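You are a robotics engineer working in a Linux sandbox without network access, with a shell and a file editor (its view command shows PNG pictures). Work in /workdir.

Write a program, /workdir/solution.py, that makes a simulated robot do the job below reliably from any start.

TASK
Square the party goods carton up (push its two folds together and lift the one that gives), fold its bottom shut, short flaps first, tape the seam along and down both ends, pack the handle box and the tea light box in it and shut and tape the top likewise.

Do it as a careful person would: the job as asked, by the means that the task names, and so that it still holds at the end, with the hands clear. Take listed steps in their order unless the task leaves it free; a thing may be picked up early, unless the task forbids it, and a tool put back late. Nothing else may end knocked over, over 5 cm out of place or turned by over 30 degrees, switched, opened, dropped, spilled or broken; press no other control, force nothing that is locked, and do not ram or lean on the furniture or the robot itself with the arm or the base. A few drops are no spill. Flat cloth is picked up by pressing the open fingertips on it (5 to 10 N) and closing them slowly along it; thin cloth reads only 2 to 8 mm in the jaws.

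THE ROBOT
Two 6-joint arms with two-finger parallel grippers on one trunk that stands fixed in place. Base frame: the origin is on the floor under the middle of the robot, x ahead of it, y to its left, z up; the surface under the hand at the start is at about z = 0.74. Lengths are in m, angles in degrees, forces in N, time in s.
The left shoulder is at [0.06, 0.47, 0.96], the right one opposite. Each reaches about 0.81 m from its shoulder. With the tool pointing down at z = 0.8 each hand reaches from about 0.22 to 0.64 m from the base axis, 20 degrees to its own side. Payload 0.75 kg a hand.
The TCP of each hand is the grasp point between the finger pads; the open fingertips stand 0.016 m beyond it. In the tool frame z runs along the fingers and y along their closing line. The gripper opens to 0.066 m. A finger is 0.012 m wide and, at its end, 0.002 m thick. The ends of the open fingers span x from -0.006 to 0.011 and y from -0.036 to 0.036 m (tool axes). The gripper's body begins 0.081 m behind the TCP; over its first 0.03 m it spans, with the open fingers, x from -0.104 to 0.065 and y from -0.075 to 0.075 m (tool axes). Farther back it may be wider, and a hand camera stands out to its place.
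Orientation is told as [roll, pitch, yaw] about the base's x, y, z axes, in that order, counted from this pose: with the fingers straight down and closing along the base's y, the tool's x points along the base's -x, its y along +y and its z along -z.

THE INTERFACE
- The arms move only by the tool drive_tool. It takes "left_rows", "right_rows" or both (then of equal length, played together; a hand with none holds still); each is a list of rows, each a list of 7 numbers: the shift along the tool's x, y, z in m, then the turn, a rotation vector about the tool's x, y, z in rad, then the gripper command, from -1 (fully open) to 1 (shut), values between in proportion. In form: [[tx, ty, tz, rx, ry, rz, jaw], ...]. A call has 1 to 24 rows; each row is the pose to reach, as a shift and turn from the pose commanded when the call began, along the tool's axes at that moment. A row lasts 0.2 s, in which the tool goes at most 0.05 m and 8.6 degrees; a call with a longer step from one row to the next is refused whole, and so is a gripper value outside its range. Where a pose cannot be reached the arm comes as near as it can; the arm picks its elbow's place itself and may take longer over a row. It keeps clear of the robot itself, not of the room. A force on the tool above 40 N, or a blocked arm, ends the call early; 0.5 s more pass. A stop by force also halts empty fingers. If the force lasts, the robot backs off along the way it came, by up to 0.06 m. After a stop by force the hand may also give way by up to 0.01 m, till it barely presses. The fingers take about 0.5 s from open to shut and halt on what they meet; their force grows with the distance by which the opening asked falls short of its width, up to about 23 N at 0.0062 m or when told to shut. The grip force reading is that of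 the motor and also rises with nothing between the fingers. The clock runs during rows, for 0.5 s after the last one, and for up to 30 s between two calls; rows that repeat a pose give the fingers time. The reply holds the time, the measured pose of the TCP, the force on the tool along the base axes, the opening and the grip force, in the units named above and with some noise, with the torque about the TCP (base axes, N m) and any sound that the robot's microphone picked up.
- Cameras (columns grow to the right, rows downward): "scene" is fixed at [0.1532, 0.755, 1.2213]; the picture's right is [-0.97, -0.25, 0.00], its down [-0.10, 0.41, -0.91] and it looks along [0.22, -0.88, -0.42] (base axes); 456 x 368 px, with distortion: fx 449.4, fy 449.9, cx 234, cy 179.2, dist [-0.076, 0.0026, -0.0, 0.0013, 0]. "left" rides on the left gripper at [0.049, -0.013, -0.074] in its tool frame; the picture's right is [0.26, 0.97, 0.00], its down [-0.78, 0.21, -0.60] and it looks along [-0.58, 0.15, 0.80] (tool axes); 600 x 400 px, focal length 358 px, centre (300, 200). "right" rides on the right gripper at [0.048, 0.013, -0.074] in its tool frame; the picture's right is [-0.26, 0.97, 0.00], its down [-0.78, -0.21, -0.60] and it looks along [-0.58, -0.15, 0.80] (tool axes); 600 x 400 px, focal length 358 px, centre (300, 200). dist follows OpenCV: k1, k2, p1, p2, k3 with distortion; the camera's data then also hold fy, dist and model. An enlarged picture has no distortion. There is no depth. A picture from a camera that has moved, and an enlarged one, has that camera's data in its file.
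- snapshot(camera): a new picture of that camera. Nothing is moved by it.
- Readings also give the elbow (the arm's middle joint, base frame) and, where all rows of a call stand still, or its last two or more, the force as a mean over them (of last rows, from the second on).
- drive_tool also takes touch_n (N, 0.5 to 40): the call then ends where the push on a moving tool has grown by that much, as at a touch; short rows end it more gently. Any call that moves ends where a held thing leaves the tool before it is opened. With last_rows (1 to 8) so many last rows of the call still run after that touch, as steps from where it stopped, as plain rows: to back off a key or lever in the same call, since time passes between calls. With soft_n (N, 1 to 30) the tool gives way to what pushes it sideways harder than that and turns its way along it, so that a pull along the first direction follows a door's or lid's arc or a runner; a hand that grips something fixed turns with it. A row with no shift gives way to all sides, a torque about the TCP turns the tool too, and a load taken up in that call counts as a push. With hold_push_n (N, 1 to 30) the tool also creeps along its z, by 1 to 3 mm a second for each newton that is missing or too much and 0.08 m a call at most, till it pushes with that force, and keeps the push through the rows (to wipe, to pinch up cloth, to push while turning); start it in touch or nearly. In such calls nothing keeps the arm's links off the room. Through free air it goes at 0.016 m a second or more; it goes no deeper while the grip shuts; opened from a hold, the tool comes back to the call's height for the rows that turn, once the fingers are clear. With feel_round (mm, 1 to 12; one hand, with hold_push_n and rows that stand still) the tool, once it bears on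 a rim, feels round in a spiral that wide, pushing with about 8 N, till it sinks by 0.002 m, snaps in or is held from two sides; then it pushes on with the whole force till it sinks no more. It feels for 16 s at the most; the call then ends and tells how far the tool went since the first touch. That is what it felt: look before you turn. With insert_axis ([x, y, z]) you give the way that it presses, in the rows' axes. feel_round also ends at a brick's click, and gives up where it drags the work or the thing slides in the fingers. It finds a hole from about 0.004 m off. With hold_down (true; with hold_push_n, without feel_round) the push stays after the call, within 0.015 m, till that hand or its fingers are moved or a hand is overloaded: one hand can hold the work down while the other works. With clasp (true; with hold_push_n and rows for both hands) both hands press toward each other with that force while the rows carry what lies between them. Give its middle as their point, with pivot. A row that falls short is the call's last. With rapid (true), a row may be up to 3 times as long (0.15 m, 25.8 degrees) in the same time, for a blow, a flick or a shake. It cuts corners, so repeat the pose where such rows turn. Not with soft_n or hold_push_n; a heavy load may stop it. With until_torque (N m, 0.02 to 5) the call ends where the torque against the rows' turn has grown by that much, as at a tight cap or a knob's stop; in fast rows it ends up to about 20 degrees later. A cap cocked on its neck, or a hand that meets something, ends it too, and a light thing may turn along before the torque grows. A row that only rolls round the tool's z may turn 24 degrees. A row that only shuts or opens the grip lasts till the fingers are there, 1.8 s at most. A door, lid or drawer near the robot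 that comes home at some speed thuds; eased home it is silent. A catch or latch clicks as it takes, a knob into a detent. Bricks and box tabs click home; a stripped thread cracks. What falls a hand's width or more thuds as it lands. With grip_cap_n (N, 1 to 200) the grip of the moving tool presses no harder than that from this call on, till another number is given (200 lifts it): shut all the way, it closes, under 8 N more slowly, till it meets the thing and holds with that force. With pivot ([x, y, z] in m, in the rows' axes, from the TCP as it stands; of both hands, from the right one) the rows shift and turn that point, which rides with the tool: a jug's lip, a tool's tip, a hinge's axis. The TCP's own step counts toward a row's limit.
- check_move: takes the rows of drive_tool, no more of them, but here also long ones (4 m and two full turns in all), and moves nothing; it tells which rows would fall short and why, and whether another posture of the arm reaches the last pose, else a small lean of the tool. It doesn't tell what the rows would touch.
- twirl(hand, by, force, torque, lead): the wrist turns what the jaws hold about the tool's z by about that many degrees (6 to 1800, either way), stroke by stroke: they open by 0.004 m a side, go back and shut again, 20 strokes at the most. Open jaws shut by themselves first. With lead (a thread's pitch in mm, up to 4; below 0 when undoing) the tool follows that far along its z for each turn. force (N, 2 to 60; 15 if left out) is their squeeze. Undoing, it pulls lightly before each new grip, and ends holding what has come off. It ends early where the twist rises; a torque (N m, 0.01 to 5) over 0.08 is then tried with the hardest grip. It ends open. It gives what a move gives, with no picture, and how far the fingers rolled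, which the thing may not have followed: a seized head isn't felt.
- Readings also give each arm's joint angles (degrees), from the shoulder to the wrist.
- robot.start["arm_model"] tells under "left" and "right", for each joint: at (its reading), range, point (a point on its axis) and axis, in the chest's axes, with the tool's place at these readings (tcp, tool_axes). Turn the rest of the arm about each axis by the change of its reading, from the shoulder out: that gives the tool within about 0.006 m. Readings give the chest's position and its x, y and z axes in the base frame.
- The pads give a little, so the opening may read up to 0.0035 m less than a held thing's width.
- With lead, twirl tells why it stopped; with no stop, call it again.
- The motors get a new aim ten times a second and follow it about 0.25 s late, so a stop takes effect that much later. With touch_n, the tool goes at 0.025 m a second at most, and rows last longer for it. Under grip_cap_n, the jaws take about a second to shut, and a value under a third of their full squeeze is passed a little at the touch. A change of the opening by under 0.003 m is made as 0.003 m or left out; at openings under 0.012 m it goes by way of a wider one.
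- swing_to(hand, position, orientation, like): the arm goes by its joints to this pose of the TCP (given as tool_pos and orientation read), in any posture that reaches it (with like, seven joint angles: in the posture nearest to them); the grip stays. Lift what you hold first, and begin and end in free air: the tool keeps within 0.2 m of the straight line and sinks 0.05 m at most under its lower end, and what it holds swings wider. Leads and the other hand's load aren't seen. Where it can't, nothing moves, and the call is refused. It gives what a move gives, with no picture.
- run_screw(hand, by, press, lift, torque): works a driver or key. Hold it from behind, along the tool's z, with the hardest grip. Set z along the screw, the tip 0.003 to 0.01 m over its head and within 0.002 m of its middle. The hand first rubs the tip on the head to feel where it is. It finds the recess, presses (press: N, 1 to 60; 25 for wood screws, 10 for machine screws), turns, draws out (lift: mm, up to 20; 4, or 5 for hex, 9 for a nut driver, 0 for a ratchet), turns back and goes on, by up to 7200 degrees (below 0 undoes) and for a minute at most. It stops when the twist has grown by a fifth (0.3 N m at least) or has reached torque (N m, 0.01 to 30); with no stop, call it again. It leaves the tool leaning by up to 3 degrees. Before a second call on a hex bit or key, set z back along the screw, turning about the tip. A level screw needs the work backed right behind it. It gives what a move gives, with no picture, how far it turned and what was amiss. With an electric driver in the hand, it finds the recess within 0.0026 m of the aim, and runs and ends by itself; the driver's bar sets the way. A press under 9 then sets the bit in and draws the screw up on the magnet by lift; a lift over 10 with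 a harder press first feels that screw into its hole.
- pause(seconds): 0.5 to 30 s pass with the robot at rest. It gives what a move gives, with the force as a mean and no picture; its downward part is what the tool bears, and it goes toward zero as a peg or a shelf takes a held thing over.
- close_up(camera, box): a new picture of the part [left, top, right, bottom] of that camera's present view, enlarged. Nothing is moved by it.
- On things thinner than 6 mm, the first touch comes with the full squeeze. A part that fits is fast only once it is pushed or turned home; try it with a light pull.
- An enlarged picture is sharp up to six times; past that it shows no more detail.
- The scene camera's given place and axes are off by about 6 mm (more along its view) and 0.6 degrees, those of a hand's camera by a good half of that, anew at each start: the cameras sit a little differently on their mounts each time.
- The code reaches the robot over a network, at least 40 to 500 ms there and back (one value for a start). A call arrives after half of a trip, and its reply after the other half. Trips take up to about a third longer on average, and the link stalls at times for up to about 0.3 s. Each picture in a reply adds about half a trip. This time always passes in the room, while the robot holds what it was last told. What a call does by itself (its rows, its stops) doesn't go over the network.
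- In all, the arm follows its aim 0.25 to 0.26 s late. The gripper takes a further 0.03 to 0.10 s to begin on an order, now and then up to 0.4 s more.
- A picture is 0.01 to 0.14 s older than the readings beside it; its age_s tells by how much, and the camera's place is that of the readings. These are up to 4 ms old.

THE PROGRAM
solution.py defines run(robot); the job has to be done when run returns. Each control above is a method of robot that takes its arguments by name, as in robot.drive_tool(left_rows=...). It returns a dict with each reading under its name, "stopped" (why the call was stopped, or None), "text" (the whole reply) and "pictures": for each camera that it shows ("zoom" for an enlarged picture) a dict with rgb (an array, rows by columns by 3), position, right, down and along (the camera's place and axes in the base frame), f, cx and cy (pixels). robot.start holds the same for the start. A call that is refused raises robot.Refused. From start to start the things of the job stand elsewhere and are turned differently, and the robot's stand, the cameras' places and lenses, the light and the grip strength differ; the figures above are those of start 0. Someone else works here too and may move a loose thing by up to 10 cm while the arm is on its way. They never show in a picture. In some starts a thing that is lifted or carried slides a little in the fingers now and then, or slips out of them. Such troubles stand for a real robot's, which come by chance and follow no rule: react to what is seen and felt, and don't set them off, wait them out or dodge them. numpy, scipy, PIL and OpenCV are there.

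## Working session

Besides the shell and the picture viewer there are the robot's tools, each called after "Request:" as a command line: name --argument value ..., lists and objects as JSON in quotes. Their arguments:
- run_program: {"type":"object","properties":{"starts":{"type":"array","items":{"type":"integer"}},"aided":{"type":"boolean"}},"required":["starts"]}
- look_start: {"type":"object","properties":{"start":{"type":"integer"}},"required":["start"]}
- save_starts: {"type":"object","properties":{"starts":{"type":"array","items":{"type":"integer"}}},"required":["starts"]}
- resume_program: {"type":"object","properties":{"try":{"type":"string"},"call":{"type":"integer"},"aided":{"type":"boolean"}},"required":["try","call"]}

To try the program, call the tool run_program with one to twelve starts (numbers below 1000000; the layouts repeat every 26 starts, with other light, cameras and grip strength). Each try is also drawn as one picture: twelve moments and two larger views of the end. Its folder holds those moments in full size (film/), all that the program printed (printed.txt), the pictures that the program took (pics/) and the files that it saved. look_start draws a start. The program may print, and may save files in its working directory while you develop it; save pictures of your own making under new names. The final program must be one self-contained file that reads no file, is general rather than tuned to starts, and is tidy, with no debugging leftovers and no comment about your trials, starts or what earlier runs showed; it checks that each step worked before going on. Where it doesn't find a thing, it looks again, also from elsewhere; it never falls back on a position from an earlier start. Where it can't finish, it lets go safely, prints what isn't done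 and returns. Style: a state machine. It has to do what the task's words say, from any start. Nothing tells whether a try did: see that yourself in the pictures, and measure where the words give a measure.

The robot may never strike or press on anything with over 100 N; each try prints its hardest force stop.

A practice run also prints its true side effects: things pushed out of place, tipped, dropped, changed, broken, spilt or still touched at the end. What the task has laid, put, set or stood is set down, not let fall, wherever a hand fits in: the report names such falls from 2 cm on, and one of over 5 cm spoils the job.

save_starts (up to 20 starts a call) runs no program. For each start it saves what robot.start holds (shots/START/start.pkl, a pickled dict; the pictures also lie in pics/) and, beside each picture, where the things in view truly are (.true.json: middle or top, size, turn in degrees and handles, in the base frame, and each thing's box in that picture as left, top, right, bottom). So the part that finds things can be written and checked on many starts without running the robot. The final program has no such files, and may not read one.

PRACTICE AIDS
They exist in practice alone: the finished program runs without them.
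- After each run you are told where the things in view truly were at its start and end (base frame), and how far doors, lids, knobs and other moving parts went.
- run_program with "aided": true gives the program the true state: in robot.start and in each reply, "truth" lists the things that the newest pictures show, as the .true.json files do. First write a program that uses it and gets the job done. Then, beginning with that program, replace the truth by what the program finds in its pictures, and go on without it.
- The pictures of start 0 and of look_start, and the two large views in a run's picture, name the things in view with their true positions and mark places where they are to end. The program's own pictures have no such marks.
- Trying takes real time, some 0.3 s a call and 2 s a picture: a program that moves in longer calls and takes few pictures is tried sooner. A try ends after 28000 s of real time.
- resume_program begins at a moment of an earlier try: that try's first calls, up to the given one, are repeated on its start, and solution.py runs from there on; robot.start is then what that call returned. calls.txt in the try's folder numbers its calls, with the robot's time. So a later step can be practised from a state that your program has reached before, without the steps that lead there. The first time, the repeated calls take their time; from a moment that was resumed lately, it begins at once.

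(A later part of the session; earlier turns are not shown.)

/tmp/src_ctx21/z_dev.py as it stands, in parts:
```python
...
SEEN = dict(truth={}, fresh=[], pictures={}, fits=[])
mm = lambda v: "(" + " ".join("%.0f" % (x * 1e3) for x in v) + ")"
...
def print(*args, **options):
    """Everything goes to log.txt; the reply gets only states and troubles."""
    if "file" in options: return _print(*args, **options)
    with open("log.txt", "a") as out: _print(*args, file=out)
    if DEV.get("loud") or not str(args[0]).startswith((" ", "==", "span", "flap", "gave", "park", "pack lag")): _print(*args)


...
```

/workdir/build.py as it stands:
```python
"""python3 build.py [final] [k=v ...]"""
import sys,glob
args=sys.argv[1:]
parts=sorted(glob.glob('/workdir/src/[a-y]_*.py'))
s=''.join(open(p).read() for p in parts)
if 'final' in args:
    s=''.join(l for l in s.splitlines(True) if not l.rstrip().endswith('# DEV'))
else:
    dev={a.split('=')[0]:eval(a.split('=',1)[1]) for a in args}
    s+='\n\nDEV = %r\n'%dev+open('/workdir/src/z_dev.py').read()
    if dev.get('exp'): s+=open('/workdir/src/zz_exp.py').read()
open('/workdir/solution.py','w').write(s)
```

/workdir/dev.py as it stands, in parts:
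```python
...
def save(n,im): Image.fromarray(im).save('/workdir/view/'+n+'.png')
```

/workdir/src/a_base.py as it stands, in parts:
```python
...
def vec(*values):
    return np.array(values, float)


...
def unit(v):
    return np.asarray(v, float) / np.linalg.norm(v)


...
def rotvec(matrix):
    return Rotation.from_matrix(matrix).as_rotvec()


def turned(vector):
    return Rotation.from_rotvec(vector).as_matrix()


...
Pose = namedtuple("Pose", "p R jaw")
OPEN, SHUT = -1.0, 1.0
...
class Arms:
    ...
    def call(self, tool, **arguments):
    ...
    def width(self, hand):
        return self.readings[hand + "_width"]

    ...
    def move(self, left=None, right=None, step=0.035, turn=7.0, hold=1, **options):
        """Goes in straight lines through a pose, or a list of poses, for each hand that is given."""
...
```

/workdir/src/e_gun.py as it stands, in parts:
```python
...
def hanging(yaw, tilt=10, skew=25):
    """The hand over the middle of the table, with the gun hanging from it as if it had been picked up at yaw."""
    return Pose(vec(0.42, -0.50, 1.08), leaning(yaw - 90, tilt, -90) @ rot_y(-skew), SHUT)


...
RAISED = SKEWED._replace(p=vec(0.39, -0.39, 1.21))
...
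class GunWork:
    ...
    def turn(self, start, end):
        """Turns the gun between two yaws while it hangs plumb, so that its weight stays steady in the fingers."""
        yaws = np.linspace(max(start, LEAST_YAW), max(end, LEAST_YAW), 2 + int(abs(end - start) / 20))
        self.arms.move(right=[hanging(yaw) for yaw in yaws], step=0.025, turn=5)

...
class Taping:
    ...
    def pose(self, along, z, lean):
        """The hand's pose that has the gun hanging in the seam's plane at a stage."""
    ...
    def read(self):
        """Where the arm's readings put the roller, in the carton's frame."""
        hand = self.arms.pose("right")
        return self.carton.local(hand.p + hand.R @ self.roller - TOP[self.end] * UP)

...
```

```bash
cd /workdir && grep -n "^\[29[4-9]\]\|^\[30[0-3]\]" runs/145_start140/trace.txt | cut -c1-200; echo; grep -n "^\[32[0-9]\]" runs/145_start147/trace.txt | cut -c1-200;  echo; grep -n "^\[50[0-7]\]\|^\[49[7-9]\]" runs/145_start130/trace.txt | cut -c1-200; head -n 5 runs/145_start140/tape.txt | cut -c1-200; grep -H "roller (" runs/145_start*/log.txt | cut -c1-120 | head -n 5
```

```text
223:[294] up_near_wall:1821 r (69 -50 1064) d(-18 2 -20) F(-6 4 -10) w23   rip 
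224:[295] up_near_wall:1821 r (69 -49 1076) d(-18 3 -20) F(-6 4 -9) w23   
225:[296] up_near_wall:1821 r (69 -49 1088) d(-18 4 -20) F(-5 4 -9) w23   rip 
226:[297] up_near_wall:1825 r (37 -39 1099) d(-1 -0 -9) F(4 -8 -6) w23   
227:[298] cut:1829 r (23 -34 1170) d(-4 1 -10) F(5 -7 -9) w23   snap 
228:[299] cut:1830 r (185 -76 1221) d(-5 6 -13) F(-1 1 -8) w23   
229:[300] lift_left:1288 l (400 126 1012) d(3 -1 -6) F(10 -6 1) w66   
230:[301] carry_back:1632 r (395 -388 1191) d(-1 -3 -5) F(-5 1 -10) w22   
231:[302] turn:1620 r (422 -498 1061) d(-2 5 -3) F(-5 1 -3) w0 stopped in row 9 (right hand): the held thing left the tool; the commanded pose is now the measured one  thud 
232:[303] retreat:366 l (407 146 1031) d(2 -0 -15) F(-1 0 -6) w66   

241:[320] up_near_wall:1821 r (77 -55 1052) d(-18 2 -25) F(-6 3 -10) w23   
242:[321] up_near_wall:1821 r (77 -55 1063) d(-18 1 -25) F(-6 4 -9) w23   rip 
243:[322] up_near_wall:1821 r (77 -54 1076) d(-18 2 -24) F(-5 3 -9) w23   rip 
244:[323] up_near_wall:1825 r (45 -43 1089) d(-2 -2 -12) F(5 -8 -7) w23   
245:[324] cut:1829 r (33 -37 1173) d(-4 1 -10) F(5 -11 -10) w23   snap 
246:[325] cut:1830 r (196 -83 1219) d(-3 7 -19) F(-1 3 -5) w23   
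247:[326] lift_left:1288 l (415 143 995) d(2 -0 -16) F(10 -6 1) w66   
248:[327] carry_back:1632 r (396 -388 1185) d(-1 -3 -11) F(-4 1 -10) w23   
249:[328] turn:1620 r (425 -499 1056) d(1 4 -8) F(2 1 2) w0 stopped in row 11 (right hand): the held thing left the tool; the commanded pose is now the measured one  
250:[329] retreat:366 l (421 161 1016) d(-1 -0 -15) F(-8 4 -3) w66   

376:[497] up_near_wall:1821 r (73 -88 1051) d(-16 0 -21) F(-5 2 -10) w23   
377:[498] up_near_wall:1821 r (73 -89 1062) d(-16 0 -22) F(-7 2 -9) w23   rip 
378:[499] up_near_wall:1821 r (73 -88 1074) d(-16 1 -23) F(-6 2 -10) w23   
379:[500] up_near_wall:1821 r (73 -87 1086) d(-16 2 -23) F(-6 2 -9) w23   rip 
380:[501] up_near_wall:1825 r (38 -81 1098) d(-1 -1 -10) F(5 -7 -7) w23   
381:[502] cut:1829 r (13 -74 1169) d(-0 1 -9) F(5 -9 -11) w23   snap 
382:[503] cut:1830 r (176 -99 1213) d(-3 6 -20) F(-1 2 -8) w23   
383:[504] lift_left:1288 l (382 132 998) d(2 0 -15) F(7 -6 0) w66   
384:[505] carry_back:1632 r (367 -351 1194) d(-29 34 -1) F(0 1 0) w0 stopped in row 14 (right hand): the held thing left the tool; the commanded pose is now the measured one  thud 
385:[506] retreat:366 l (388 150 1016) d(2 -1 -17) F(-2 1 -4) w66   
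386:[507] retreat:366 l (390 150 1055) d(3 -0 -12) F(-7 4 -3) w66   
[229] (-166 25 11) side -4 read (-164 -1 22) est (-164 -1)  T-0.03 w21.8 
[230] (-156 -54 3) side -4 read (-154 -2 -55) est (-154 -2)  T-0.24 w21.8 
[232] (-102 -54 -5) side -16 read (-120 -1 -56) est (-120 -0)  T0.86 w22.6 
[234] (-100 -38 -3) side -12 read (-117 1 -55) est (-117 -3)  T0.46 w22.7 
[236] (-95 -38 -3) side -8 read (-115 3 -51) est (-115 -2)  T0.66 w22.7  rip
runs/145_start130/log.txt:   [267] roller (367 -139 164.0) at (-169 -6 966) hand (80 28 218) sup 0.59 0.64 0.41 0.87
runs/145_start130/log.txt:   [428] roller (350 -130 169.6) at (-168 -11 966) hand (74 27 219) sup 0.63 0.59 0.52 0.89
runs/145_start130/log.txt:   [430] roller (350 -130 169.6) at (-159 -1 975) hand (75 29 217) sup 0.64 0.63 0.53 0.88
runs/145_start133/log.txt:   [364] roller (366 -135 165.0) at (-168 -18 977) hand (67 30 221) sup 0.65 0.63 0.63 0.56
runs/145_start133/log.txt:   [366] roller (366 -135 165.0) at (-142 3 982) hand (67 45 206) sup 0.64 0.66 0.63 0.60
```

```bash
cd /workdir && cat > src/zz_exp.py <<'E'


def inhand(job, tag):
    arms = job.arms
    SEEN["fresh"] = []
    arms.call("snapshot", camera="right"); arms.call("snapshot", camera="scene")
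    hand = arms.pose("right")
    g = SEEN["truth"].get("blue tape gun")
    if "blue tape gun" in SEEN["fresh"]:
        h = vec(*g["handles"][0]); d = unit(vec(*g["centre"]) - h)
        print(tag, "handle", mm((h - hand.p) @ hand.R), "dir", (d @ hand.R).round(2), "world", d.round(2), "w%.1f" % (arms.width("right") * 1e3), "F", arms.readings["right_gripper_force"])
    else:
        print(tag, "unseen", "w%.1f" % (arms.width("right") * 1e3))


def experiment(job):
    arms = job.arms
    inhand(job, "start")
    a = arms.command["right"]
    for share in (0.25, 0.5, 0.75, 1):
        arms.move(right=Pose(a.p + (RAISED.p - a.p) * share, a.R @ turned(rotvec(a.R.T @ RAISED.R) * share), SHUT), step=0.025, turn=5)
        inhand(job, "raised %.2f" % share)
    a, b = RAISED, hanging(257)
    for share in (0.33, 0.66, 1):
        arms.move(right=Pose(a.p + (b.p - a.p) * share, a.R @ turned(rotvec(a.R.T @ b.R) * share), SHUT), step=0.025, turn=5)
        inhand(job, "station %.2f" % share)
    for yaw in (200, 140, 80, 20):
        job.gun_work.turn(yaw + 57, yaw)
        inhand(job, "yaw %d" % yaw)
E
python3 build.py "resume=('145_start140',300)" exp=1 loud=1
```

```text
(no output)
```

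Request:
resume_program --try "145_start140" --call 300 --aided true

```text
start 140: the program crashed; ended at 555 s after 22 calls; force stops 0; side effects: none; picture: runs/146_start140/film.png
truly, at the start (base frame, m): party goods carton middle [0.489, -0.229, 0.742], turned -90.0 degrees; handle box middle [0.34, 0.103, 0.759], turned 109.0 degrees; party goods carton inside top [0.434, -0.229, 0.828], turned -90.0 degrees; tea light box middle [0.475, 0.004, 0.758], turned 88.0 degrees; party goods carton back bottom flap middle [0.385, -0.399, 0.752], turned to 0.0 degrees (shut 90.0, open 0.0); party goods carton front bottom flap middle [0.385, -0.229, 0.742], turned to 0.0 degrees (shut 90.0, open 0.0); party goods carton left bottom flap middle [0.389, -0.194, 0.749], turned to 0.0 degrees (shut 90.0, open 0.0); party goods carton right bottom flap middle [0.389, -0.434, 0.745], turned to -0.0 degrees (shut 90.0, open 0.0); party goods carton back wall middle [0.489, -0.399, 0.752], turned to 178.0 degrees (shut 90.0, open 0.0); party goods carton left wall middle [0.489, -0.194, 0.749], turned to 2.0 degrees (shut 90.0, open 0.0); party goods carton left top flap middle [0.589, -0.194, 0.749], turned to 0.0 degrees (shut 90.0, open 0.0); party goods carton back top flap middle [0.592, -0.399, 0.752], turned to 0.0 degrees (shut 90.0, open 0.0); party goods carton front top flap middle [0.593, -0.229, 0.742], turned to 0.0 degrees (shut 90.0, open 0.0)
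truly, at the end (base frame, m): party goods carton middle [0.34, -0.21, 0.886], turned -15.0 degrees; handle box middle [0.36, 0.205, 0.759], turned 175.0 degrees; party goods carton inside top [0.363, -0.127, 0.941], turned -15.0 degrees; tea light box middle [0.541, 0.205, 0.758], turned 175.0 degrees; party goods carton back wall middle [0.392, -0.045, 0.886], turned to 92.1 degrees (shut 90.0, open 0.0); party goods carton back bottom flap middle [0.38, -0.086, 0.947], turned to 90.2 degrees (shut 90.0, open 0.0); party goods carton left bottom flap middle [0.29, -0.108, 0.942], turned to 91.6 degrees (shut 90.0, open 0.0); party goods carton back top flap middle [0.392, -0.045, 0.783], turned to 0.7 degrees (shut 90.0, open 0.0); party goods carton left wall middle [0.249, -0.095, 0.886], turned to 87.9 degrees (shut 90.0, open 0.0); party goods carton front bottom flap middle [0.352, -0.169, 0.947], turned to 90.2 degrees (shut 90.0, open 0.0); party goods carton right wall middle [0.484, -0.159, 0.886], turned to 87.9 degrees (shut 90.0, open 0.0); blue tape gun middle [0.452, -0.37, 0.769], turned -149.0 degrees; party goods carton left top flap middle [0.249, -0.095, 0.787], turned to 0.0 degrees (shut 90.0, open 0.0); party goods carton right top flap middle [0.484, -0.16, 0.787], turned to -0.0 degrees (shut 90.0, open 0.0); party goods carton front top flap middle [0.341, -0.21, 0.783], turned to 0.8 degrees (shut 90.0, open 0.0)
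truly, parts that move: party goods carton back bottom flap turns from 90 (shut) to 0 (open) degrees: 0 at the start, -9.8 to 90.3 on the way, 90.2 at the end; party goods carton front bottom flap turns from 90 (shut) to 0 (open) degrees: 0 at the start, -9.6 to 90.4 on the way, 90.2 at the end; party goods carton left bottom flap turns from 90 (shut) to 0 (open) degrees: 0 at the start, 0 to 162.5 on the way, 91.6 at the end; party goods carton right bottom flap turns from 90 (shut) to 0 (open) degrees: -0 at the start, -0 to 163.2 on the way, 90.8 at the end; party goods carton back wall turns from 90 (shut) to 0 (open) degrees: 178 at the start, 51.3 to 178 on the way, 92.1 at the end; party goods carton left wall turns from 90 (shut) to 0 (open) degrees: 2 at the start, 2 to 128.7 on the way, 87.9 at the end; party goods carton left top flap turns from 90 (shut) to 0 (open) degrees: 0 at the start, 0 to 0 on the way, 0 at the end; party goods carton back top flap turns from 90 (shut) to 0 (open) degrees: 0 at the start, -3.3 to 8.4 on the way, 0.7 at the end
start handle (6 -1 3) dir [ 0.39 -0.04  0.92] world [ 0.73 -0.19 -0.66] w22.7 F 21.4
raised 0.25 handle (6 0 2) dir [ 0.39 -0.04  0.92] world [ 0.65 -0.13 -0.75] w22.7 F 20.9
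raised 0.50 handle (6 0 1) dir [ 0.38 -0.04  0.92] world [ 0.57 -0.05 -0.82] w22.7 F 21.0
raised 0.75 handle (6 -0 4) dir [ 0.43 -0.08  0.9 ] world [ 0.5  -0.04 -0.86] w22.2 F 21.2
raised 1.00 handle (7 -0 8) dir [ 0.43 -0.1   0.9 ] world [ 0.43  0.01 -0.9 ] w22.1 F 21.8
station 0.33 handle (7 -0 8) dir [ 0.44 -0.11  0.89] world [ 0.38 -0.02 -0.93] w22.1 F 21.0
station 0.66 handle (7 -0 8) dir [ 0.43 -0.11  0.9 ] world [ 0.33 -0.04 -0.94] w22.1 F 20.9
   !! ('stopped in row 4 (right hand): the held thing left the tool',) [('experiment', 2425), ('drive', 315)]
Traceback (most recent call last):
  File "solution.py", line 2388, in run
    return experiment(job)
  File "solution.py", line 2425, in experiment
    arms.move(right=Pose(a.p + (b.p - a.p) * share, a.R @ turned(rotvec(a.R.T @ b.R) * share), SHUT), step=0.025, turn=5)
    ~~~~~~~~~^^^^^^^^^^^^^^^^^^^^^^^^^^^^^^^^^^^^^^^^^^^^^^^^^^^^^^^^^^^^^^^^^^^^^^^^^^^^^^^^^^^^^^^^^^^^^^^^^^^^^^^^^^^^
  File "solution.py", line 297, in move
    self.drive({hand: poses[first:first + 24] for hand, poses in rows.items()}, options)
    ~~~~~~~~~~^^^^^^^^^^^^^^^^^^^^^^^^^^^^^^^^^^^^^^^^^^^^^^^^^^^^^^^^^^^^^^^^^^^^^^^^^^
  File "solution.py", line 2317, in _traced
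    _drive(self, rows, options)
    ~~~~~~^^^^^^^^^^^^^^^^^^^^^
  File "solution.py", line 315, in drive
    raise (Dropped if "left the tool" in stop else Trouble)(stop.split(";")[0])
<run_path>.Dropped: stopped in row 4 (right hand): the held thing left the tool
```

```bash
cd /workdir && ls runs/146_start140/pics | head -n 40; cat looks.py | head -n 40; python3 - <<'E'
from PIL import Image
import glob
fs=sorted(glob.glob('/workdir/runs/146_start140/pics/*_right.png'))[-4:]+sorted(glob.glob('/workdir/runs/146_start140/pics/*_scene.png'))[-1:]+sorted(glob.glob('/workdir/runs/146_start140/film/*.png'))[-1:]
print(fs)
W=Image.new('RGB',(1800,800))
for i,f in enumerate(fs): 
    im=Image.open(f); im.thumbnail((600,400)); W.paste(im,(600*(i%3),400*(i//3)))
W.save('/workdir/view/a.png')
E
```

```text
347_right.json
347_right.png
348_scene.json
348_scene.png
350_right.json
350_right.png
351_scene.json
351_scene.png
353_right.json
353_right.png
354_scene.json
354_scene.png
356_right.json
356_right.png
357_scene.json
357_scene.png
359_right.json
359_right.png
360_scene.json
360_scene.png
362_right.json
362_right.png
363_scene.json
363_scene.png
365_right.json
365_right.png
366_scene.json
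366_scene.png
import glob,pickle,sys,numpy as np
from PIL import Image, ImageDraw
def load(pattern):
    out=[]
    for f in sorted(glob.glob('/workdir/runs/'+pattern)):
        d=pickle.load(open(f,'rb')); d['file']=f[14:-4]; out.append(d)
    return out
def sheet(ims,cols,name='a',w=500):
    ims=[(Image.fromarray(np.ascontiguousarray(i).astype(np.uint8)).convert('RGB'),t) for i,t in ims]
    ims=[(i.resize((w,int(i.height*w/i.width)),Image.LANCZOS),t) for i,t in ims]
    h=max(i.height for i,_ in ims)
    W=Image.new('RGB',(w*cols,h*((len(ims)+cols-1)//cols)))
    for k,(i,t) in enumerate(ims):
        ImageDraw.Draw(i).text((3,3),t,fill=(255,255,0)); W.paste(i,((k%cols)*w,(k//cols)*h))
    W.save('/workdir/view/%s.png'%name)
['/workdir/runs/146_start140/pics/356_right.png', '/workdir/runs/146_start140/pics/359_right.png', '/workdir/runs/146_start140/pics/362_right.png', '/workdir/runs/146_start140/pics/365_right.png', '/workdir/runs/146_start140/pics/366_scene.png', '/workdir/runs/146_start140/film/11_555s.png']
```

View /workdir/view/a.png

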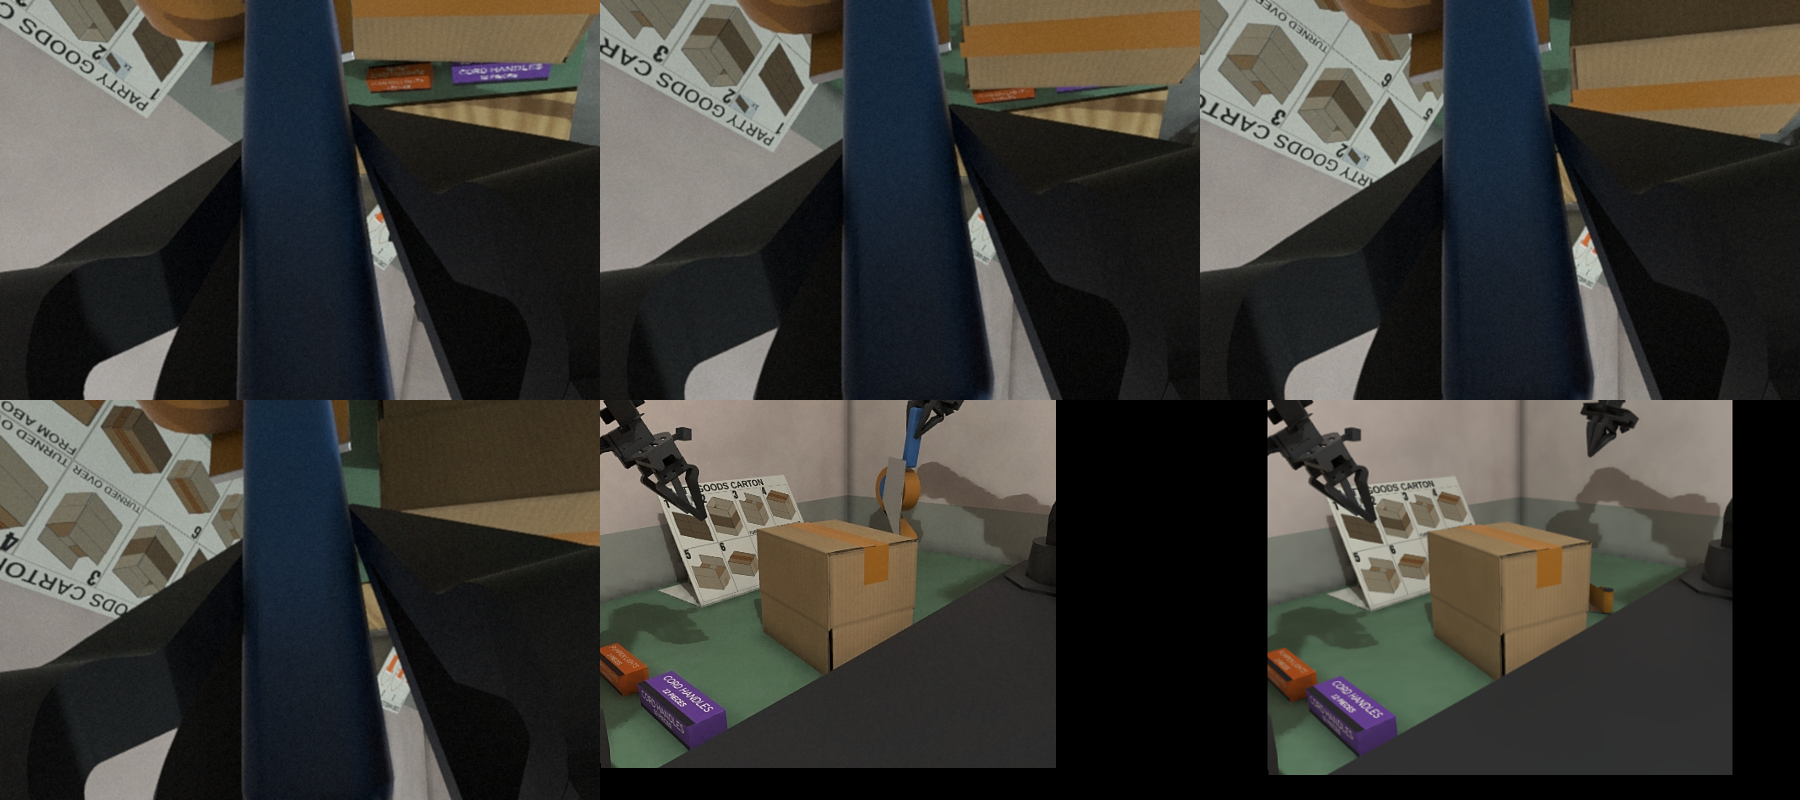

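```bash
cd /workdir && python3 - <<'E'
s=open('src/zz_exp.py').read()
s=s[:s.index('def experiment')]+'''def experiment(job):
    arms = job.arms
    try:
        arms.move(right=RAISED, step=0.025, turn=5)
        inhand(job, "raised")
        for k in range(2):
            arms.move(right=hanging(257)._replace(p=RAISED.p), step=0.025, turn=5)
            inhand(job, "turned")
            arms.move(right=RAISED, step=0.025, turn=5)
            inhand(job, "back")
        for z in (1.21, 1.17, 1.13, 1.10, 1.08, 1.06):
            arms.move(right=RAISED._replace(p=vec(0.42, -0.5, z)), step=0.025, turn=5)
            inhand(job, "z %.2f" % z)
        arms.move(right=hanging(257), step=0.025, turn=5)
        inhand(job, "station")
    except Trouble as t:
        print(t)
'''
open('src/zz_exp.py','w').write(s)
E
python3 build.py "resume=('145_start140',300)" exp=1 loud=1
```

```text
(no output)
```

Request:
resume_program --try "145_start140" --call 300 --aided true

```text
start 140: the program ran to its end; ended at 567 s after 37 calls; force stops 0; side effects: tape gun is still touched; picture: runs/147_start140/film.png
truly, at the start (base frame, m): party goods carton middle [0.489, -0.229, 0.742], turned -90.0 degrees; handle box middle [0.34, 0.103, 0.759], turned 109.0 degrees; party goods carton inside top [0.434, -0.229, 0.828], turned -90.0 degrees; tea light box middle [0.475, 0.004, 0.758], turned 88.0 degrees; party goods carton back bottom flap middle [0.385, -0.399, 0.752], turned to 0.0 degrees (shut 90.0, open 0.0); party goods carton front bottom flap middle [0.385, -0.229, 0.742], turned to 0.0 degrees (shut 90.0, open 0.0); party goods carton left bottom flap middle [0.389, -0.194, 0.749], turned to 0.0 degrees (shut 90.0, open 0.0); party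 goods carton right bottom flap middle [0.389, -0.434, 0.745], turned to -0.0 degrees (shut 90.0, open 0.0); party goods carton back wall middle [0.489, -0.399, 0.752], turned to 178.0 degrees (shut 90.0, open 0.0); party goods carton left wall middle [0.489, -0.194, 0.749], turned to 2.0 degrees (shut 90.0, open 0.0); party goods carton left top flap middle [0.589, -0.194, 0.749], turned to 0.0 degrees (shut 90.0, open 0.0); party goods carton back top flap middle [0.592, -0.399, 0.752], turned to 0.0 degrees (shut 90.0, open 0.0); party goods carton front top flap middle [0.593, -0.229, 0.742], turned to 0.0 degrees (shut 90.0, open 0.0)
truly, at the end (base frame, m): party goods carton middle [0.34, -0.21, 0.886], turned -15.0 degrees; handle box middle [0.36, 0.205, 0.759], turned 175.0 degrees; party goods carton inside top [0.363, -0.127, 0.941], turned -15.0 degrees; tea light box middle [0.541, 0.205, 0.758], turned 175.0 degrees; blue tape gun middle [0.44, -0.505, 0.981], turned 44.0 degrees; party goods carton back wall middle [0.392, -0.045, 0.886], turned to 92.1 degrees (shut 90.0, open 0.0); party goods carton back bottom flap middle [0.38, -0.086, 0.947], turned to 90.2 degrees (shut 90.0, open 0.0); party goods carton left bottom flap middle [0.29, -0.108, 0.942], turned to 91.6 degrees (shut 90.0, open 0.0); party goods carton back top flap middle [0.392, -0.045, 0.783], turned to 0.7 degrees (shut 90.0, open 0.0); party goods carton left wall middle [0.249, -0.095, 0.886], turned to 87.9 degrees (shut 90.0, open 0.0); party goods carton front bottom flap middle [0.352, -0.169, 0.947], turned to 90.2 degrees (shut 90.0, open 0.0); party goods carton right wall middle [0.484, -0.159, 0.886], turned to 87.9 degrees (shut 90.0, open 0.0); party goods carton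 left top flap middle [0.249, -0.095, 0.787], turned to 0.0 degrees (shut 90.0, open 0.0); party goods carton right top flap middle [0.484, -0.16, 0.787], turned to -0.0 degrees (shut 90.0, open 0.0); party goods carton front top flap middle [0.341, -0.21, 0.783], turned to 0.8 degrees (shut 90.0, open 0.0)
truly, parts that move: party goods carton back bottom flap turns from 90 (shut) to 0 (open) degrees: 0 at the start, 0 to 90.2 on the way, 90.2 at the end; party goods carton front bottom flap turns from 90 (shut) to 0 (open) degrees: 0 at the start, 0 to 90.2 on the way, 90.2 at the end; party goods carton left bottom flap turns from 90 (shut) to 0 (open) degrees: 0 at the start, 0 to 91.6 on the way, 91.6 at the end; party goods carton right bottom flap turns from 90 (shut) to 0 (open) degrees: -0 at the start, -0 to 90.8 on the way, 90.8 at the end; party goods carton back wall turns from 90 (shut) to 0 (open) degrees: 178 at the start, 92.1 to 178 on the way, 92.1 at the end; party goods carton left wall turns from 90 (shut) to 0 (open) degrees: 2 at the start, 2 to 87.9 on the way, 87.9 at the end; party goods carton left top flap turns from 90 (shut) to 0 (open) degrees: 0 at the start, 0 to 0 on the way, 0 at the end; party goods carton back top flap turns from 90 (shut) to 0 (open) degrees: 0 at the start, 0 to 0.7 on the way, 0.7 at the end
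raised handle (3 -2 0) dir [ 0.38 -0.05  0.92] world [ 0.4   0.07 -0.91] w22.7 F 21.4
turned handle (4 -1 1) dir [ 0.38 -0.05  0.92] world [ 0.21  0.   -0.98] w22.7 F 21.3
back handle (3 -1 1) dir [ 0.38 -0.06  0.92] world [ 0.39  0.07 -0.92] w22.7 F 20.5
turned handle (4 -1 0) dir [ 0.38 -0.05  0.93] world [ 0.22  0.   -0.98] w22.7 F 21.0
back handle (3 -1 1) dir [ 0.38 -0.06  0.92] world [ 0.39  0.07 -0.92] w22.7 F 20.6
z 1.21 handle (3 -2 1) dir [ 0.37 -0.06  0.93] world [ 0.4   0.08 -0.91] w22.7 F 21.1
z 1.17 handle (3 -2 0) dir [ 0.38 -0.07  0.92] world [ 0.4   0.08 -0.91] w22.7 F 20.7
z 1.13 handle (3 -2 1) dir [ 0.39 -0.06  0.92] world [ 0.39  0.07 -0.92] w22.7 F 20.8
z 1.10 handle (3 -2 1) dir [ 0.38 -0.06  0.92] world [ 0.39  0.08 -0.92] w22.7 F 21.1
z 1.08 handle (4 -3 1) dir [ 0.39 -0.06  0.92] world [ 0.39  0.07 -0.92] w22.7 F 21.2
z 1.06 handle (4 -2 1) dir [ 0.38 -0.06  0.92] world [ 0.4   0.07 -0.91] w22.7 F 20.8
station handle (3 -2 1) dir [ 0.38 -0.06  0.92] world [ 0.22  0.   -0.98] w22.7 F 21.2
```

```bash
cd /workdir && grep -n "^def \|^class \|    def " src/b_eyes.py && sed -n 1,260p src/b_eyes.py
```

```text
12:def colour_shares(rgb):
29:class View:
32:    def __init__(self, picture, hand_position=None):
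48:    def camera(self, correction=None):
55:    def pinned(self, correction, shift):
62:    def carried(self, seen, carton):
68:    def project(self, points, correction=None):
74:    def rays(self, pixels, correction=None):
79:    def covers(self, faces, pixels, correction):
89:    def without(self, faces):
96:    def evidence(self, colours):
103:def sample(image, pixels):
114:def cuboid(low, high):
119:def drum(x, y, radius, low, high):
125:def box_model(name):
131:def gun_faces():
136:def finger_faces(length):
142:def tape_faces():
150:def moved(faces, origin, axes):
156:def tube_faces(opening):
164:def standing_faces(end, skew, left, right, near, far):
180:def placed(model, values):
185:def spots(faces, index, shares):
194:def search(model, views, xs, ys, yaws, measures=((),)):
222:def aim(view, faces, evidence):
237:def edge_spots(faces, spacing):
245:def find_outline(view, evidence, faces, edges, correction, reach):
269:def fit(model, views, start, slack, reaches=(24, 24, 16, 12, 8, 8, 6, 6, 6)):
307:def around(value, span, step):
315:def from_above(view, image, carton, z):
321:def darkness(view, carton, z, size):
327:def on_seam(view, carton, z):
333:    def strength(line):
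343:def sunk_edge(views, found, end, flap):
347:    def steps(angle):
365:class Eyes:
368:    def __init__(self, arms):
373:    def look(self, cameras=HANDS + ("scene",)):
380:    def hand_view(self, hand, picture):
398:    def locate(name, model, views, starts, slack=(0.03, 0.03, 12), least=0.5, **options):
405:    def gun(self):
409:        def among(ys, yaws):
419:    def gun_below(self, prior):
424:    def boxes(self, names, cameras=HANDS + ("scene",)):
433:    def box_below(self, name, prior):
439:    def packed(self, name, carton):
447:    def fit_lying(self, views, flat):
453:    def fit_standing(self, views, prior, end, stages):
459:    def lying(self, flat):
464:    def standing(self, prior, end, stages, cameras=HANDS + ("scene",)):
469:    def short_flaps(self, prior, end):
476:    def stands(self, prior):
488:    def shut(self, carton, end):
496:    def seam_closed(self, carton, end):
505:    def roller(self, carton, end, guess):
513:        def held(swing, slide, nod):
526:    def roller_ahead(self, carton, end, along):
539:    def roller_on_top(self, carton, end, guess):
549:    def bare_seam(self, carton, end):


# ---------------------------------------------------------------------------- pictures

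# Each colour as (log red/green, log blue/green) from grey, and how far it spreads along and across that.
COLOURS = {"mat": ((-0.25, -0.24), 0.10, 0.08), "card": ((0.22, -0.38), 0.11, 0.08),
           "tape": ((0.42, -0.88), 0.2, 0.1), "orange": ((0.74, -0.85), 0.3, 0.11),
           "purple": ((0.38, 0.62), 0.25, 0.12), "blue": ((-0.5, 0.38), 0.22, 0.12),
           "grey": ((0.03, -0.01), 0.09, 0.08)}


def colour_shares(rgb):
    """How much each pixel looks like each colour, with grey split into "light" and "dark", as on the robot."""
    level = np.log(cv2.GaussianBlur(rgb.astype(np.float32), (0, 0), 0.7) + 4)
    chroma = level[..., [0, 2]] - level[..., [1]]
    greys = chroma[(np.linalg.norm(chroma, axis=2) < 0.16) & (level[..., 1] > 3.2)]
    chroma = chroma - (np.median(greys, axis=0) if len(greys) > 500 else 0)
    fits = {}
    for name, (centre, along, across) in COLOURS.items():
        a, b = unit(centre)
        offset = (chroma - centre) @ np.array([[a / along, -b / across], [b / along, a / across]])
        fits[name] = (1 + (offset ** 2).sum(axis=2) / 4) ** -4
    total = sum(fits.values()) / np.clip((level.max(axis=2) - 2.6) / 0.5, 1e-6, 1)
    shares = {name: (fit / total).astype(np.float32) for name, fit in fits.items()}
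    grey, light = shares.pop("grey"), np.clip((level[..., 1] - 4.65) / 0.3, 0, 1)
    return dict(shares, light=grey * light, dark=grey * (1 - light))


class View:
    """A picture with its camera. A hand's camera is truly turned by some degrees about that hand."""

    def __init__(self, picture, hand_position=None):
        self.position = vec(*picture["position"])
        self.axes = np.array([picture[axis] for axis in ("right", "down", "along")], float).T
        self.focal = vec(picture["f"], picture.get("fy", picture["f"]))
        self.centre = vec(picture["cx"], picture["cy"]) - 0.5
        self.rgb = np.ascontiguousarray(picture["rgb"])
        if picture.get("dist") is not None:
            matrix = np.block([[np.diag(self.focal), self.centre[:, None]], [UP]])
            self.rgb = cv2.undistort(self.rgb, matrix, vec(*picture["dist"]))
        self.on_hand = hand_position is not None
        self.pivot = hand_position if self.on_hand else self.position
        turn, shift = (math.radians(3), 0.005) if self.on_hand else (math.radians(0.45), 0.005)
        self.slack = vec(turn, turn, turn, shift, shift, shift, 0.6)
        self.shares = colour_shares(self.rgb)
        self.clear = np.ones(self.rgb.shape[:2], np.float32)

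    def camera(self, correction=None):
        """The camera's place and axes; a correction holds a turn, a shift and the swelling of outlines."""
        if correction is None:
            return self.position, self.axes
        turn = turned(correction[:3])
        return self.pivot + turn @ (self.position - self.pivot) + correction[3:6], turn @ self.axes

    def pinned(self, correction, shift):
        """This view with its camera corrected, and then free only to shift by about so much."""
        view = copy.copy(self)
        view.position, view.axes = self.camera(correction)
        view.on_hand, view.slack = False, vec(1e-4, 1e-4, 1e-4, shift, shift, shift, 0.5)
        return view

    def carried(self, seen, carton):
        """This view with its camera moved so that the carton, seen at one place, comes to lie at its own."""
        view = copy.copy(self)
        view.position, view.axes = carton.point(*seen.local(self.position)), rot_z(carton.yaw - seen.yaw) @ self.axes
        return view

    def project(self, points, correction=None):
        position, axes = self.camera(correction)
        local = (points - position) @ axes
        depth = local[..., 2:]
        return np.where(depth > 0.02, local[..., :2] / np.maximum(depth, 0.02), 9) * self.focal + self.centre

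    def rays(self, pixels, correction=None):
        position, axes = self.camera(correction)
        flat = (pixels - self.centre) / self.focal
        return position, np.concatenate([flat, np.ones_like(flat[..., :1])], axis=-1) @ axes.T

    def covers(self, faces, pixels, correction):
        """Which of the pixels show one of the faces."""
        position, rays = self.rays(pixels, correction)
        normals = np.cross(faces[:, 1], faces[:, 2])
        duals = np.linalg.inv(np.stack([faces[:, 1], faces[:, 2], normals], axis=-1))
        start, step = np.einsum("fij,fj->fi", duals, position - faces[:, 0]), np.einsum("fij,nj->nfi", duals, rays)
        depth = -start[:, 2] / np.where(np.abs(step[..., 2]) > 1e-9, step[..., 2], 1e-9)
        inside = np.abs(start[:, :2] + depth[..., None] * step[..., :2] - 0.5).max(axis=2) <= 0.5
        return (inside & (depth > 0)).any(axis=1)

    def without(self, faces):
        """This view with the faces blanked, so that they speak neither for a thing nor against it."""
        view, (height, width) = copy.copy(self), self.clear.shape
        rest = ~self.covers(faces, np.mgrid[:width, :height].T.reshape(-1, 2), None).reshape(height, width)
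        view.shares = {name: share * rest for name, share in self.shares.items()}
        return view

    def evidence(self, colours):
        """How much each pixel speaks for a thing, by the weights in colours; other colours speak against it."""
        others = sum(share for name, share in self.shares.items() if name not in colours)
        return (sum(weight * self.shares[name] for name, weight in colours.items())
                - cv2.morphologyEx(others, cv2.MORPH_OPEN, np.ones((5, 5))))


def sample(image, pixels):
    """The image's values at the pixels, with 0 outside it."""
    return ndimage.map_coordinates(image, [pixels[..., 1], pixels[..., 0]], order=1, cval=0.0)


# ---------------------------------------------------------------------------- models of the things

# A model gives, for its own measures, a thing's faces in its own frame: each as a corner and two edges.
Model = namedtuple("Model", "faces colours")


def cuboid(low, high):
    low, edges = vec(*low), np.diag(vec(*high) - vec(*low))
    return [(low + far * edges[i], edges[i - 1], edges[i - 2]) for i in range(3) for far in (0, 1)]


def drum(x, y, radius, low, high):
    rim = [vec(x, y, high) + radius * heading(angle) for angle in range(0, 361, 30)]
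    return ([(a, b - a, (low - high) * UP) for a, b in zip(rim, rim[1:])]
            + [(rim[i], rim[i + 1] - rim[i], rim[i + 7] - rim[i]) for i in range(6)])


def box_model(name):
    length, width, height = BOX_SIZES[name]
    faces = cuboid((-length / 2, -width / 2, TABLE), (length / 2, width / 2, TABLE + height))
    return Model(lambda: faces, {BOX_COLOURS[name]: 1, "dark": 0.3, "light": -0.5, "tape": 0})


def gun_faces():
    return drum(0, 0, 0.0535, TABLE + 0.005, TABLE + 0.053) + cuboid((-0.188, -0.0365, TABLE + 0.013),
                                                                     (-0.062, -0.0165, TABLE + 0.045))


def finger_faces(length):
    """The ends of the open fingers, in the tool's frame."""
    return [(vec(-0.0016, side * 0.033, 0.016), vec(0.0102, 0, 0), length * vec(x, side * y, -1))
            for side in (-1, 1) for x, y in ((0.208, 0.423), (0.3, 0), (-0.171, 0))]


def tape_faces():
    """The gun's tape, from the roll to round the roller."""
    low = GUN_ROLLER[2] - TAPE_WIDTH / 2
    route = [vec(0.047, 0.025, low)] + [vec(*GUN_ROLLER[:2], low) + ROLLER_RADIUS * heading(angle)
                                        for angle in range(-150, 31, 45)]
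    return [(a, b - a, TAPE_WIDTH * UP) for a, b in zip(route, route[1:])]


def moved(faces, origin, axes):
    faces = np.array(faces) @ axes.T
    faces[:, 0] += origin
    return faces


def tube_faces(opening):
    """The carton on its front wall, opened by an angle; flat, it is the blank."""
    corner, length = vec(0.1225, -FLAP - WALL / 2, TABLE + 0.002), vec(0, 2 * FLAP + WALL, 0)
    long, short = vec(-0.245, 0, 0), vec(-0.173 * cosd(opening), 0, 0.173 * sind(opening) + 0.003)
    return [(corner, long, length), (corner, short, length), (corner + short, long, length),
            (corner + long, short, length)]


def standing_faces(end, skew, left, right, near, far):
    """The standing carton, out of square by skew, with its upper flaps folded in by these angles."""
    along, across = vec(HALF_LENGTH - 0.001, 0, 0), (HALF_WIDTH - 0.001) * heading(90 + skew)
    corners = [a * along + b * across for a, b in ((1, -1), (1, 1), (-1, 1), (-1, -1), (1, -1))]
    faces = [(corners[0] + TABLE * UP, -2 * along, 2 * across)] if end == "top" else []
    for a, b, angle, lift in zip(corners, corners[1:], (left, near, right, far), (0, BOARD) * 2):
        hinge, inward = a + (RIM[end] + lift) * UP, np.cross(UP, unit(b - a))
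        faces += [(hinge, b - a, (TABLE - hinge[2]) * UP),
                  (hinge, b - a, FLAP * (cosd(angle) * UP + sind(angle) * inward))]
    return faces


GUN_MODEL = Model(gun_faces, dict(blue=1, tape=1, orange=1, card=0, dark=0))
CARD = dict(card=1, tape=1, orange=0, dark=0)


def placed(model, values):
    """The model's faces in the base frame; values holds x, y, yaw and the model's own measures."""
    return moved(model.faces(*values[3:]), vec(*values[:2], 0), rot_z(values[2]))


def spots(faces, index, shares):
    return faces[index, 0] + np.einsum("ni,nij->nj", shares, faces[index, 1:])


# ---------------------------------------------------------------------------- fitting models to pictures

Fit = namedtuple("Fit", "values spread support edges corrections")


def search(model, views, xs, ys, yaws, measures=((),)):
    """Of all these places and measures, those at which most of the model falls on its colours.

    A hand's camera is allowed to see the model somewhat off, as far as it may be turned.
    """
    step, middle = xs[1] - xs[0], vec(xs.mean(), ys.mean(), TABLE)
    maps, allowances = [], []
    for view in views:
        distance = np.linalg.norm(middle - view.position)
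        maps.append(cv2.GaussianBlur(view.evidence(model.colours), (0, 0),
                                     0.3 * step * view.focal[0] / distance))
        offsets = np.mgrid[-6:7, -6:7] * step / (view.slack[0] * distance + view.slack[3])
        allowances.append(-0.03 * (offsets ** 2).sum(axis=0))
    shifts = np.stack(np.meshgrid(xs, ys, [0], indexing="ij"), axis=-1)
    random, best = np.random.default_rng(0), (-np.inf, None)
    for own in measures:
        faces = np.array(model.faces(*own))
        ends = np.cumsum(np.linalg.norm(np.cross(faces[:, 1], faces[:, 2]), axis=1))
        points = spots(faces, np.searchsorted(ends, np.linspace(0, ends[-1], 200)), random.beta(0.7, 0.7, (200, 2)))
        for yaw in yaws:
            cloud = shifts + points @ rot_z(yaw).T
            scores = sum(ndimage.grey_dilation(sample(image, view.project(cloud)).mean(axis=2), structure=allowance)
                         for view, image, allowance in zip(views, maps, allowances))
            if scores.max() > best[0]:
                best = scores.max(), vec(*shifts.reshape(-1, 3)[scores.argmax(), :2], yaw, *own)
    return best[1]


def aim(view, faces, evidence):
    """The correction that turns a hand's camera so that the faces fall on their colours."""
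    if not view.on_hand:
        return np.zeros(7)
    cell, span = 4, 11
    coarse = cv2.resize(evidence, None, fx=1 / cell, fy=1 / cell, interpolation=cv2.INTER_AREA)
    rows, columns = np.mgrid[-span:coarse.shape[0] + span, -span:coarse.shape[1] + span]
    pixels = np.stack([columns, rows], axis=-1).reshape(-1, 2) * cell + (cell - 1) / 2
    mask = view.covers(faces, pixels, None).reshape(rows.shape).astype(np.float32)
    scores = cv2.matchTemplate(mask, coarse, cv2.TM_CCORR) / (mask.sum() + 20)
    offsets = np.mgrid[span:-span - 1:-1, span:-span - 1:-1] * cell
    down, right = offsets.reshape(2, -1)[:, (scores - 0.15 * (offsets ** 2).sum(axis=0) / (span * cell) ** 2).argmax()]
    return np.concatenate([view.axes @ vec(down, -right, 0) / view.focal[0], np.zeros(4)])


def edge_spots(faces, spacing):
    """Points along all the faces' edges: the face, the shares of its two edges, and which edge it follows."""
    found = [(index, np.roll((share, far), edge), edge) for index, face in enumerate(faces) for edge in (0, 1)
             for count in [math.ceil(np.linalg.norm(face[1 + edge]) / spacing)]
             for share in (np.arange(count) + 0.5) / count for far in (0, 1)]
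    return [np.array(column) for column in zip(*found)]


def find_outline(view, evidence, faces, edges, correction, reach):
    """Follows the model's outline and looks across it, reach pixels each way, for where the colours end.

    Returns the points on the outline, their outward normals, how far out the colours end, and whether
    that was seen sharply. Where the thing is hidden, only a bound is known, and the offset is what breaks it.
    """
    index, shares, edge = edges
    points = spots(faces, index, shares)
    pixels = view.project(points, correction)
    tangents = view.project(points + 0.01 * faces[index, 1 + edge], correction) - pixels
    normals = tangents[:, ::-1] * (1, -1) / (np.linalg.norm(tangents, axis=1, keepdims=True) + 1e-9)
    side = (view.covers(faces, pixels - 1.5 * normals, correction).astype(int)
            - view.covers(faces, pixels + 1.5 * normals, correction))
    keep = np.flatnonzero((side != 0) & np.all((pixels > 2) & (pixels < vec(*evidence.shape[::-1]) - 3), axis=1))
    normals = normals[keep] * side[keep, None]
    steps = np.linspace(-reach, reach, 41)
```

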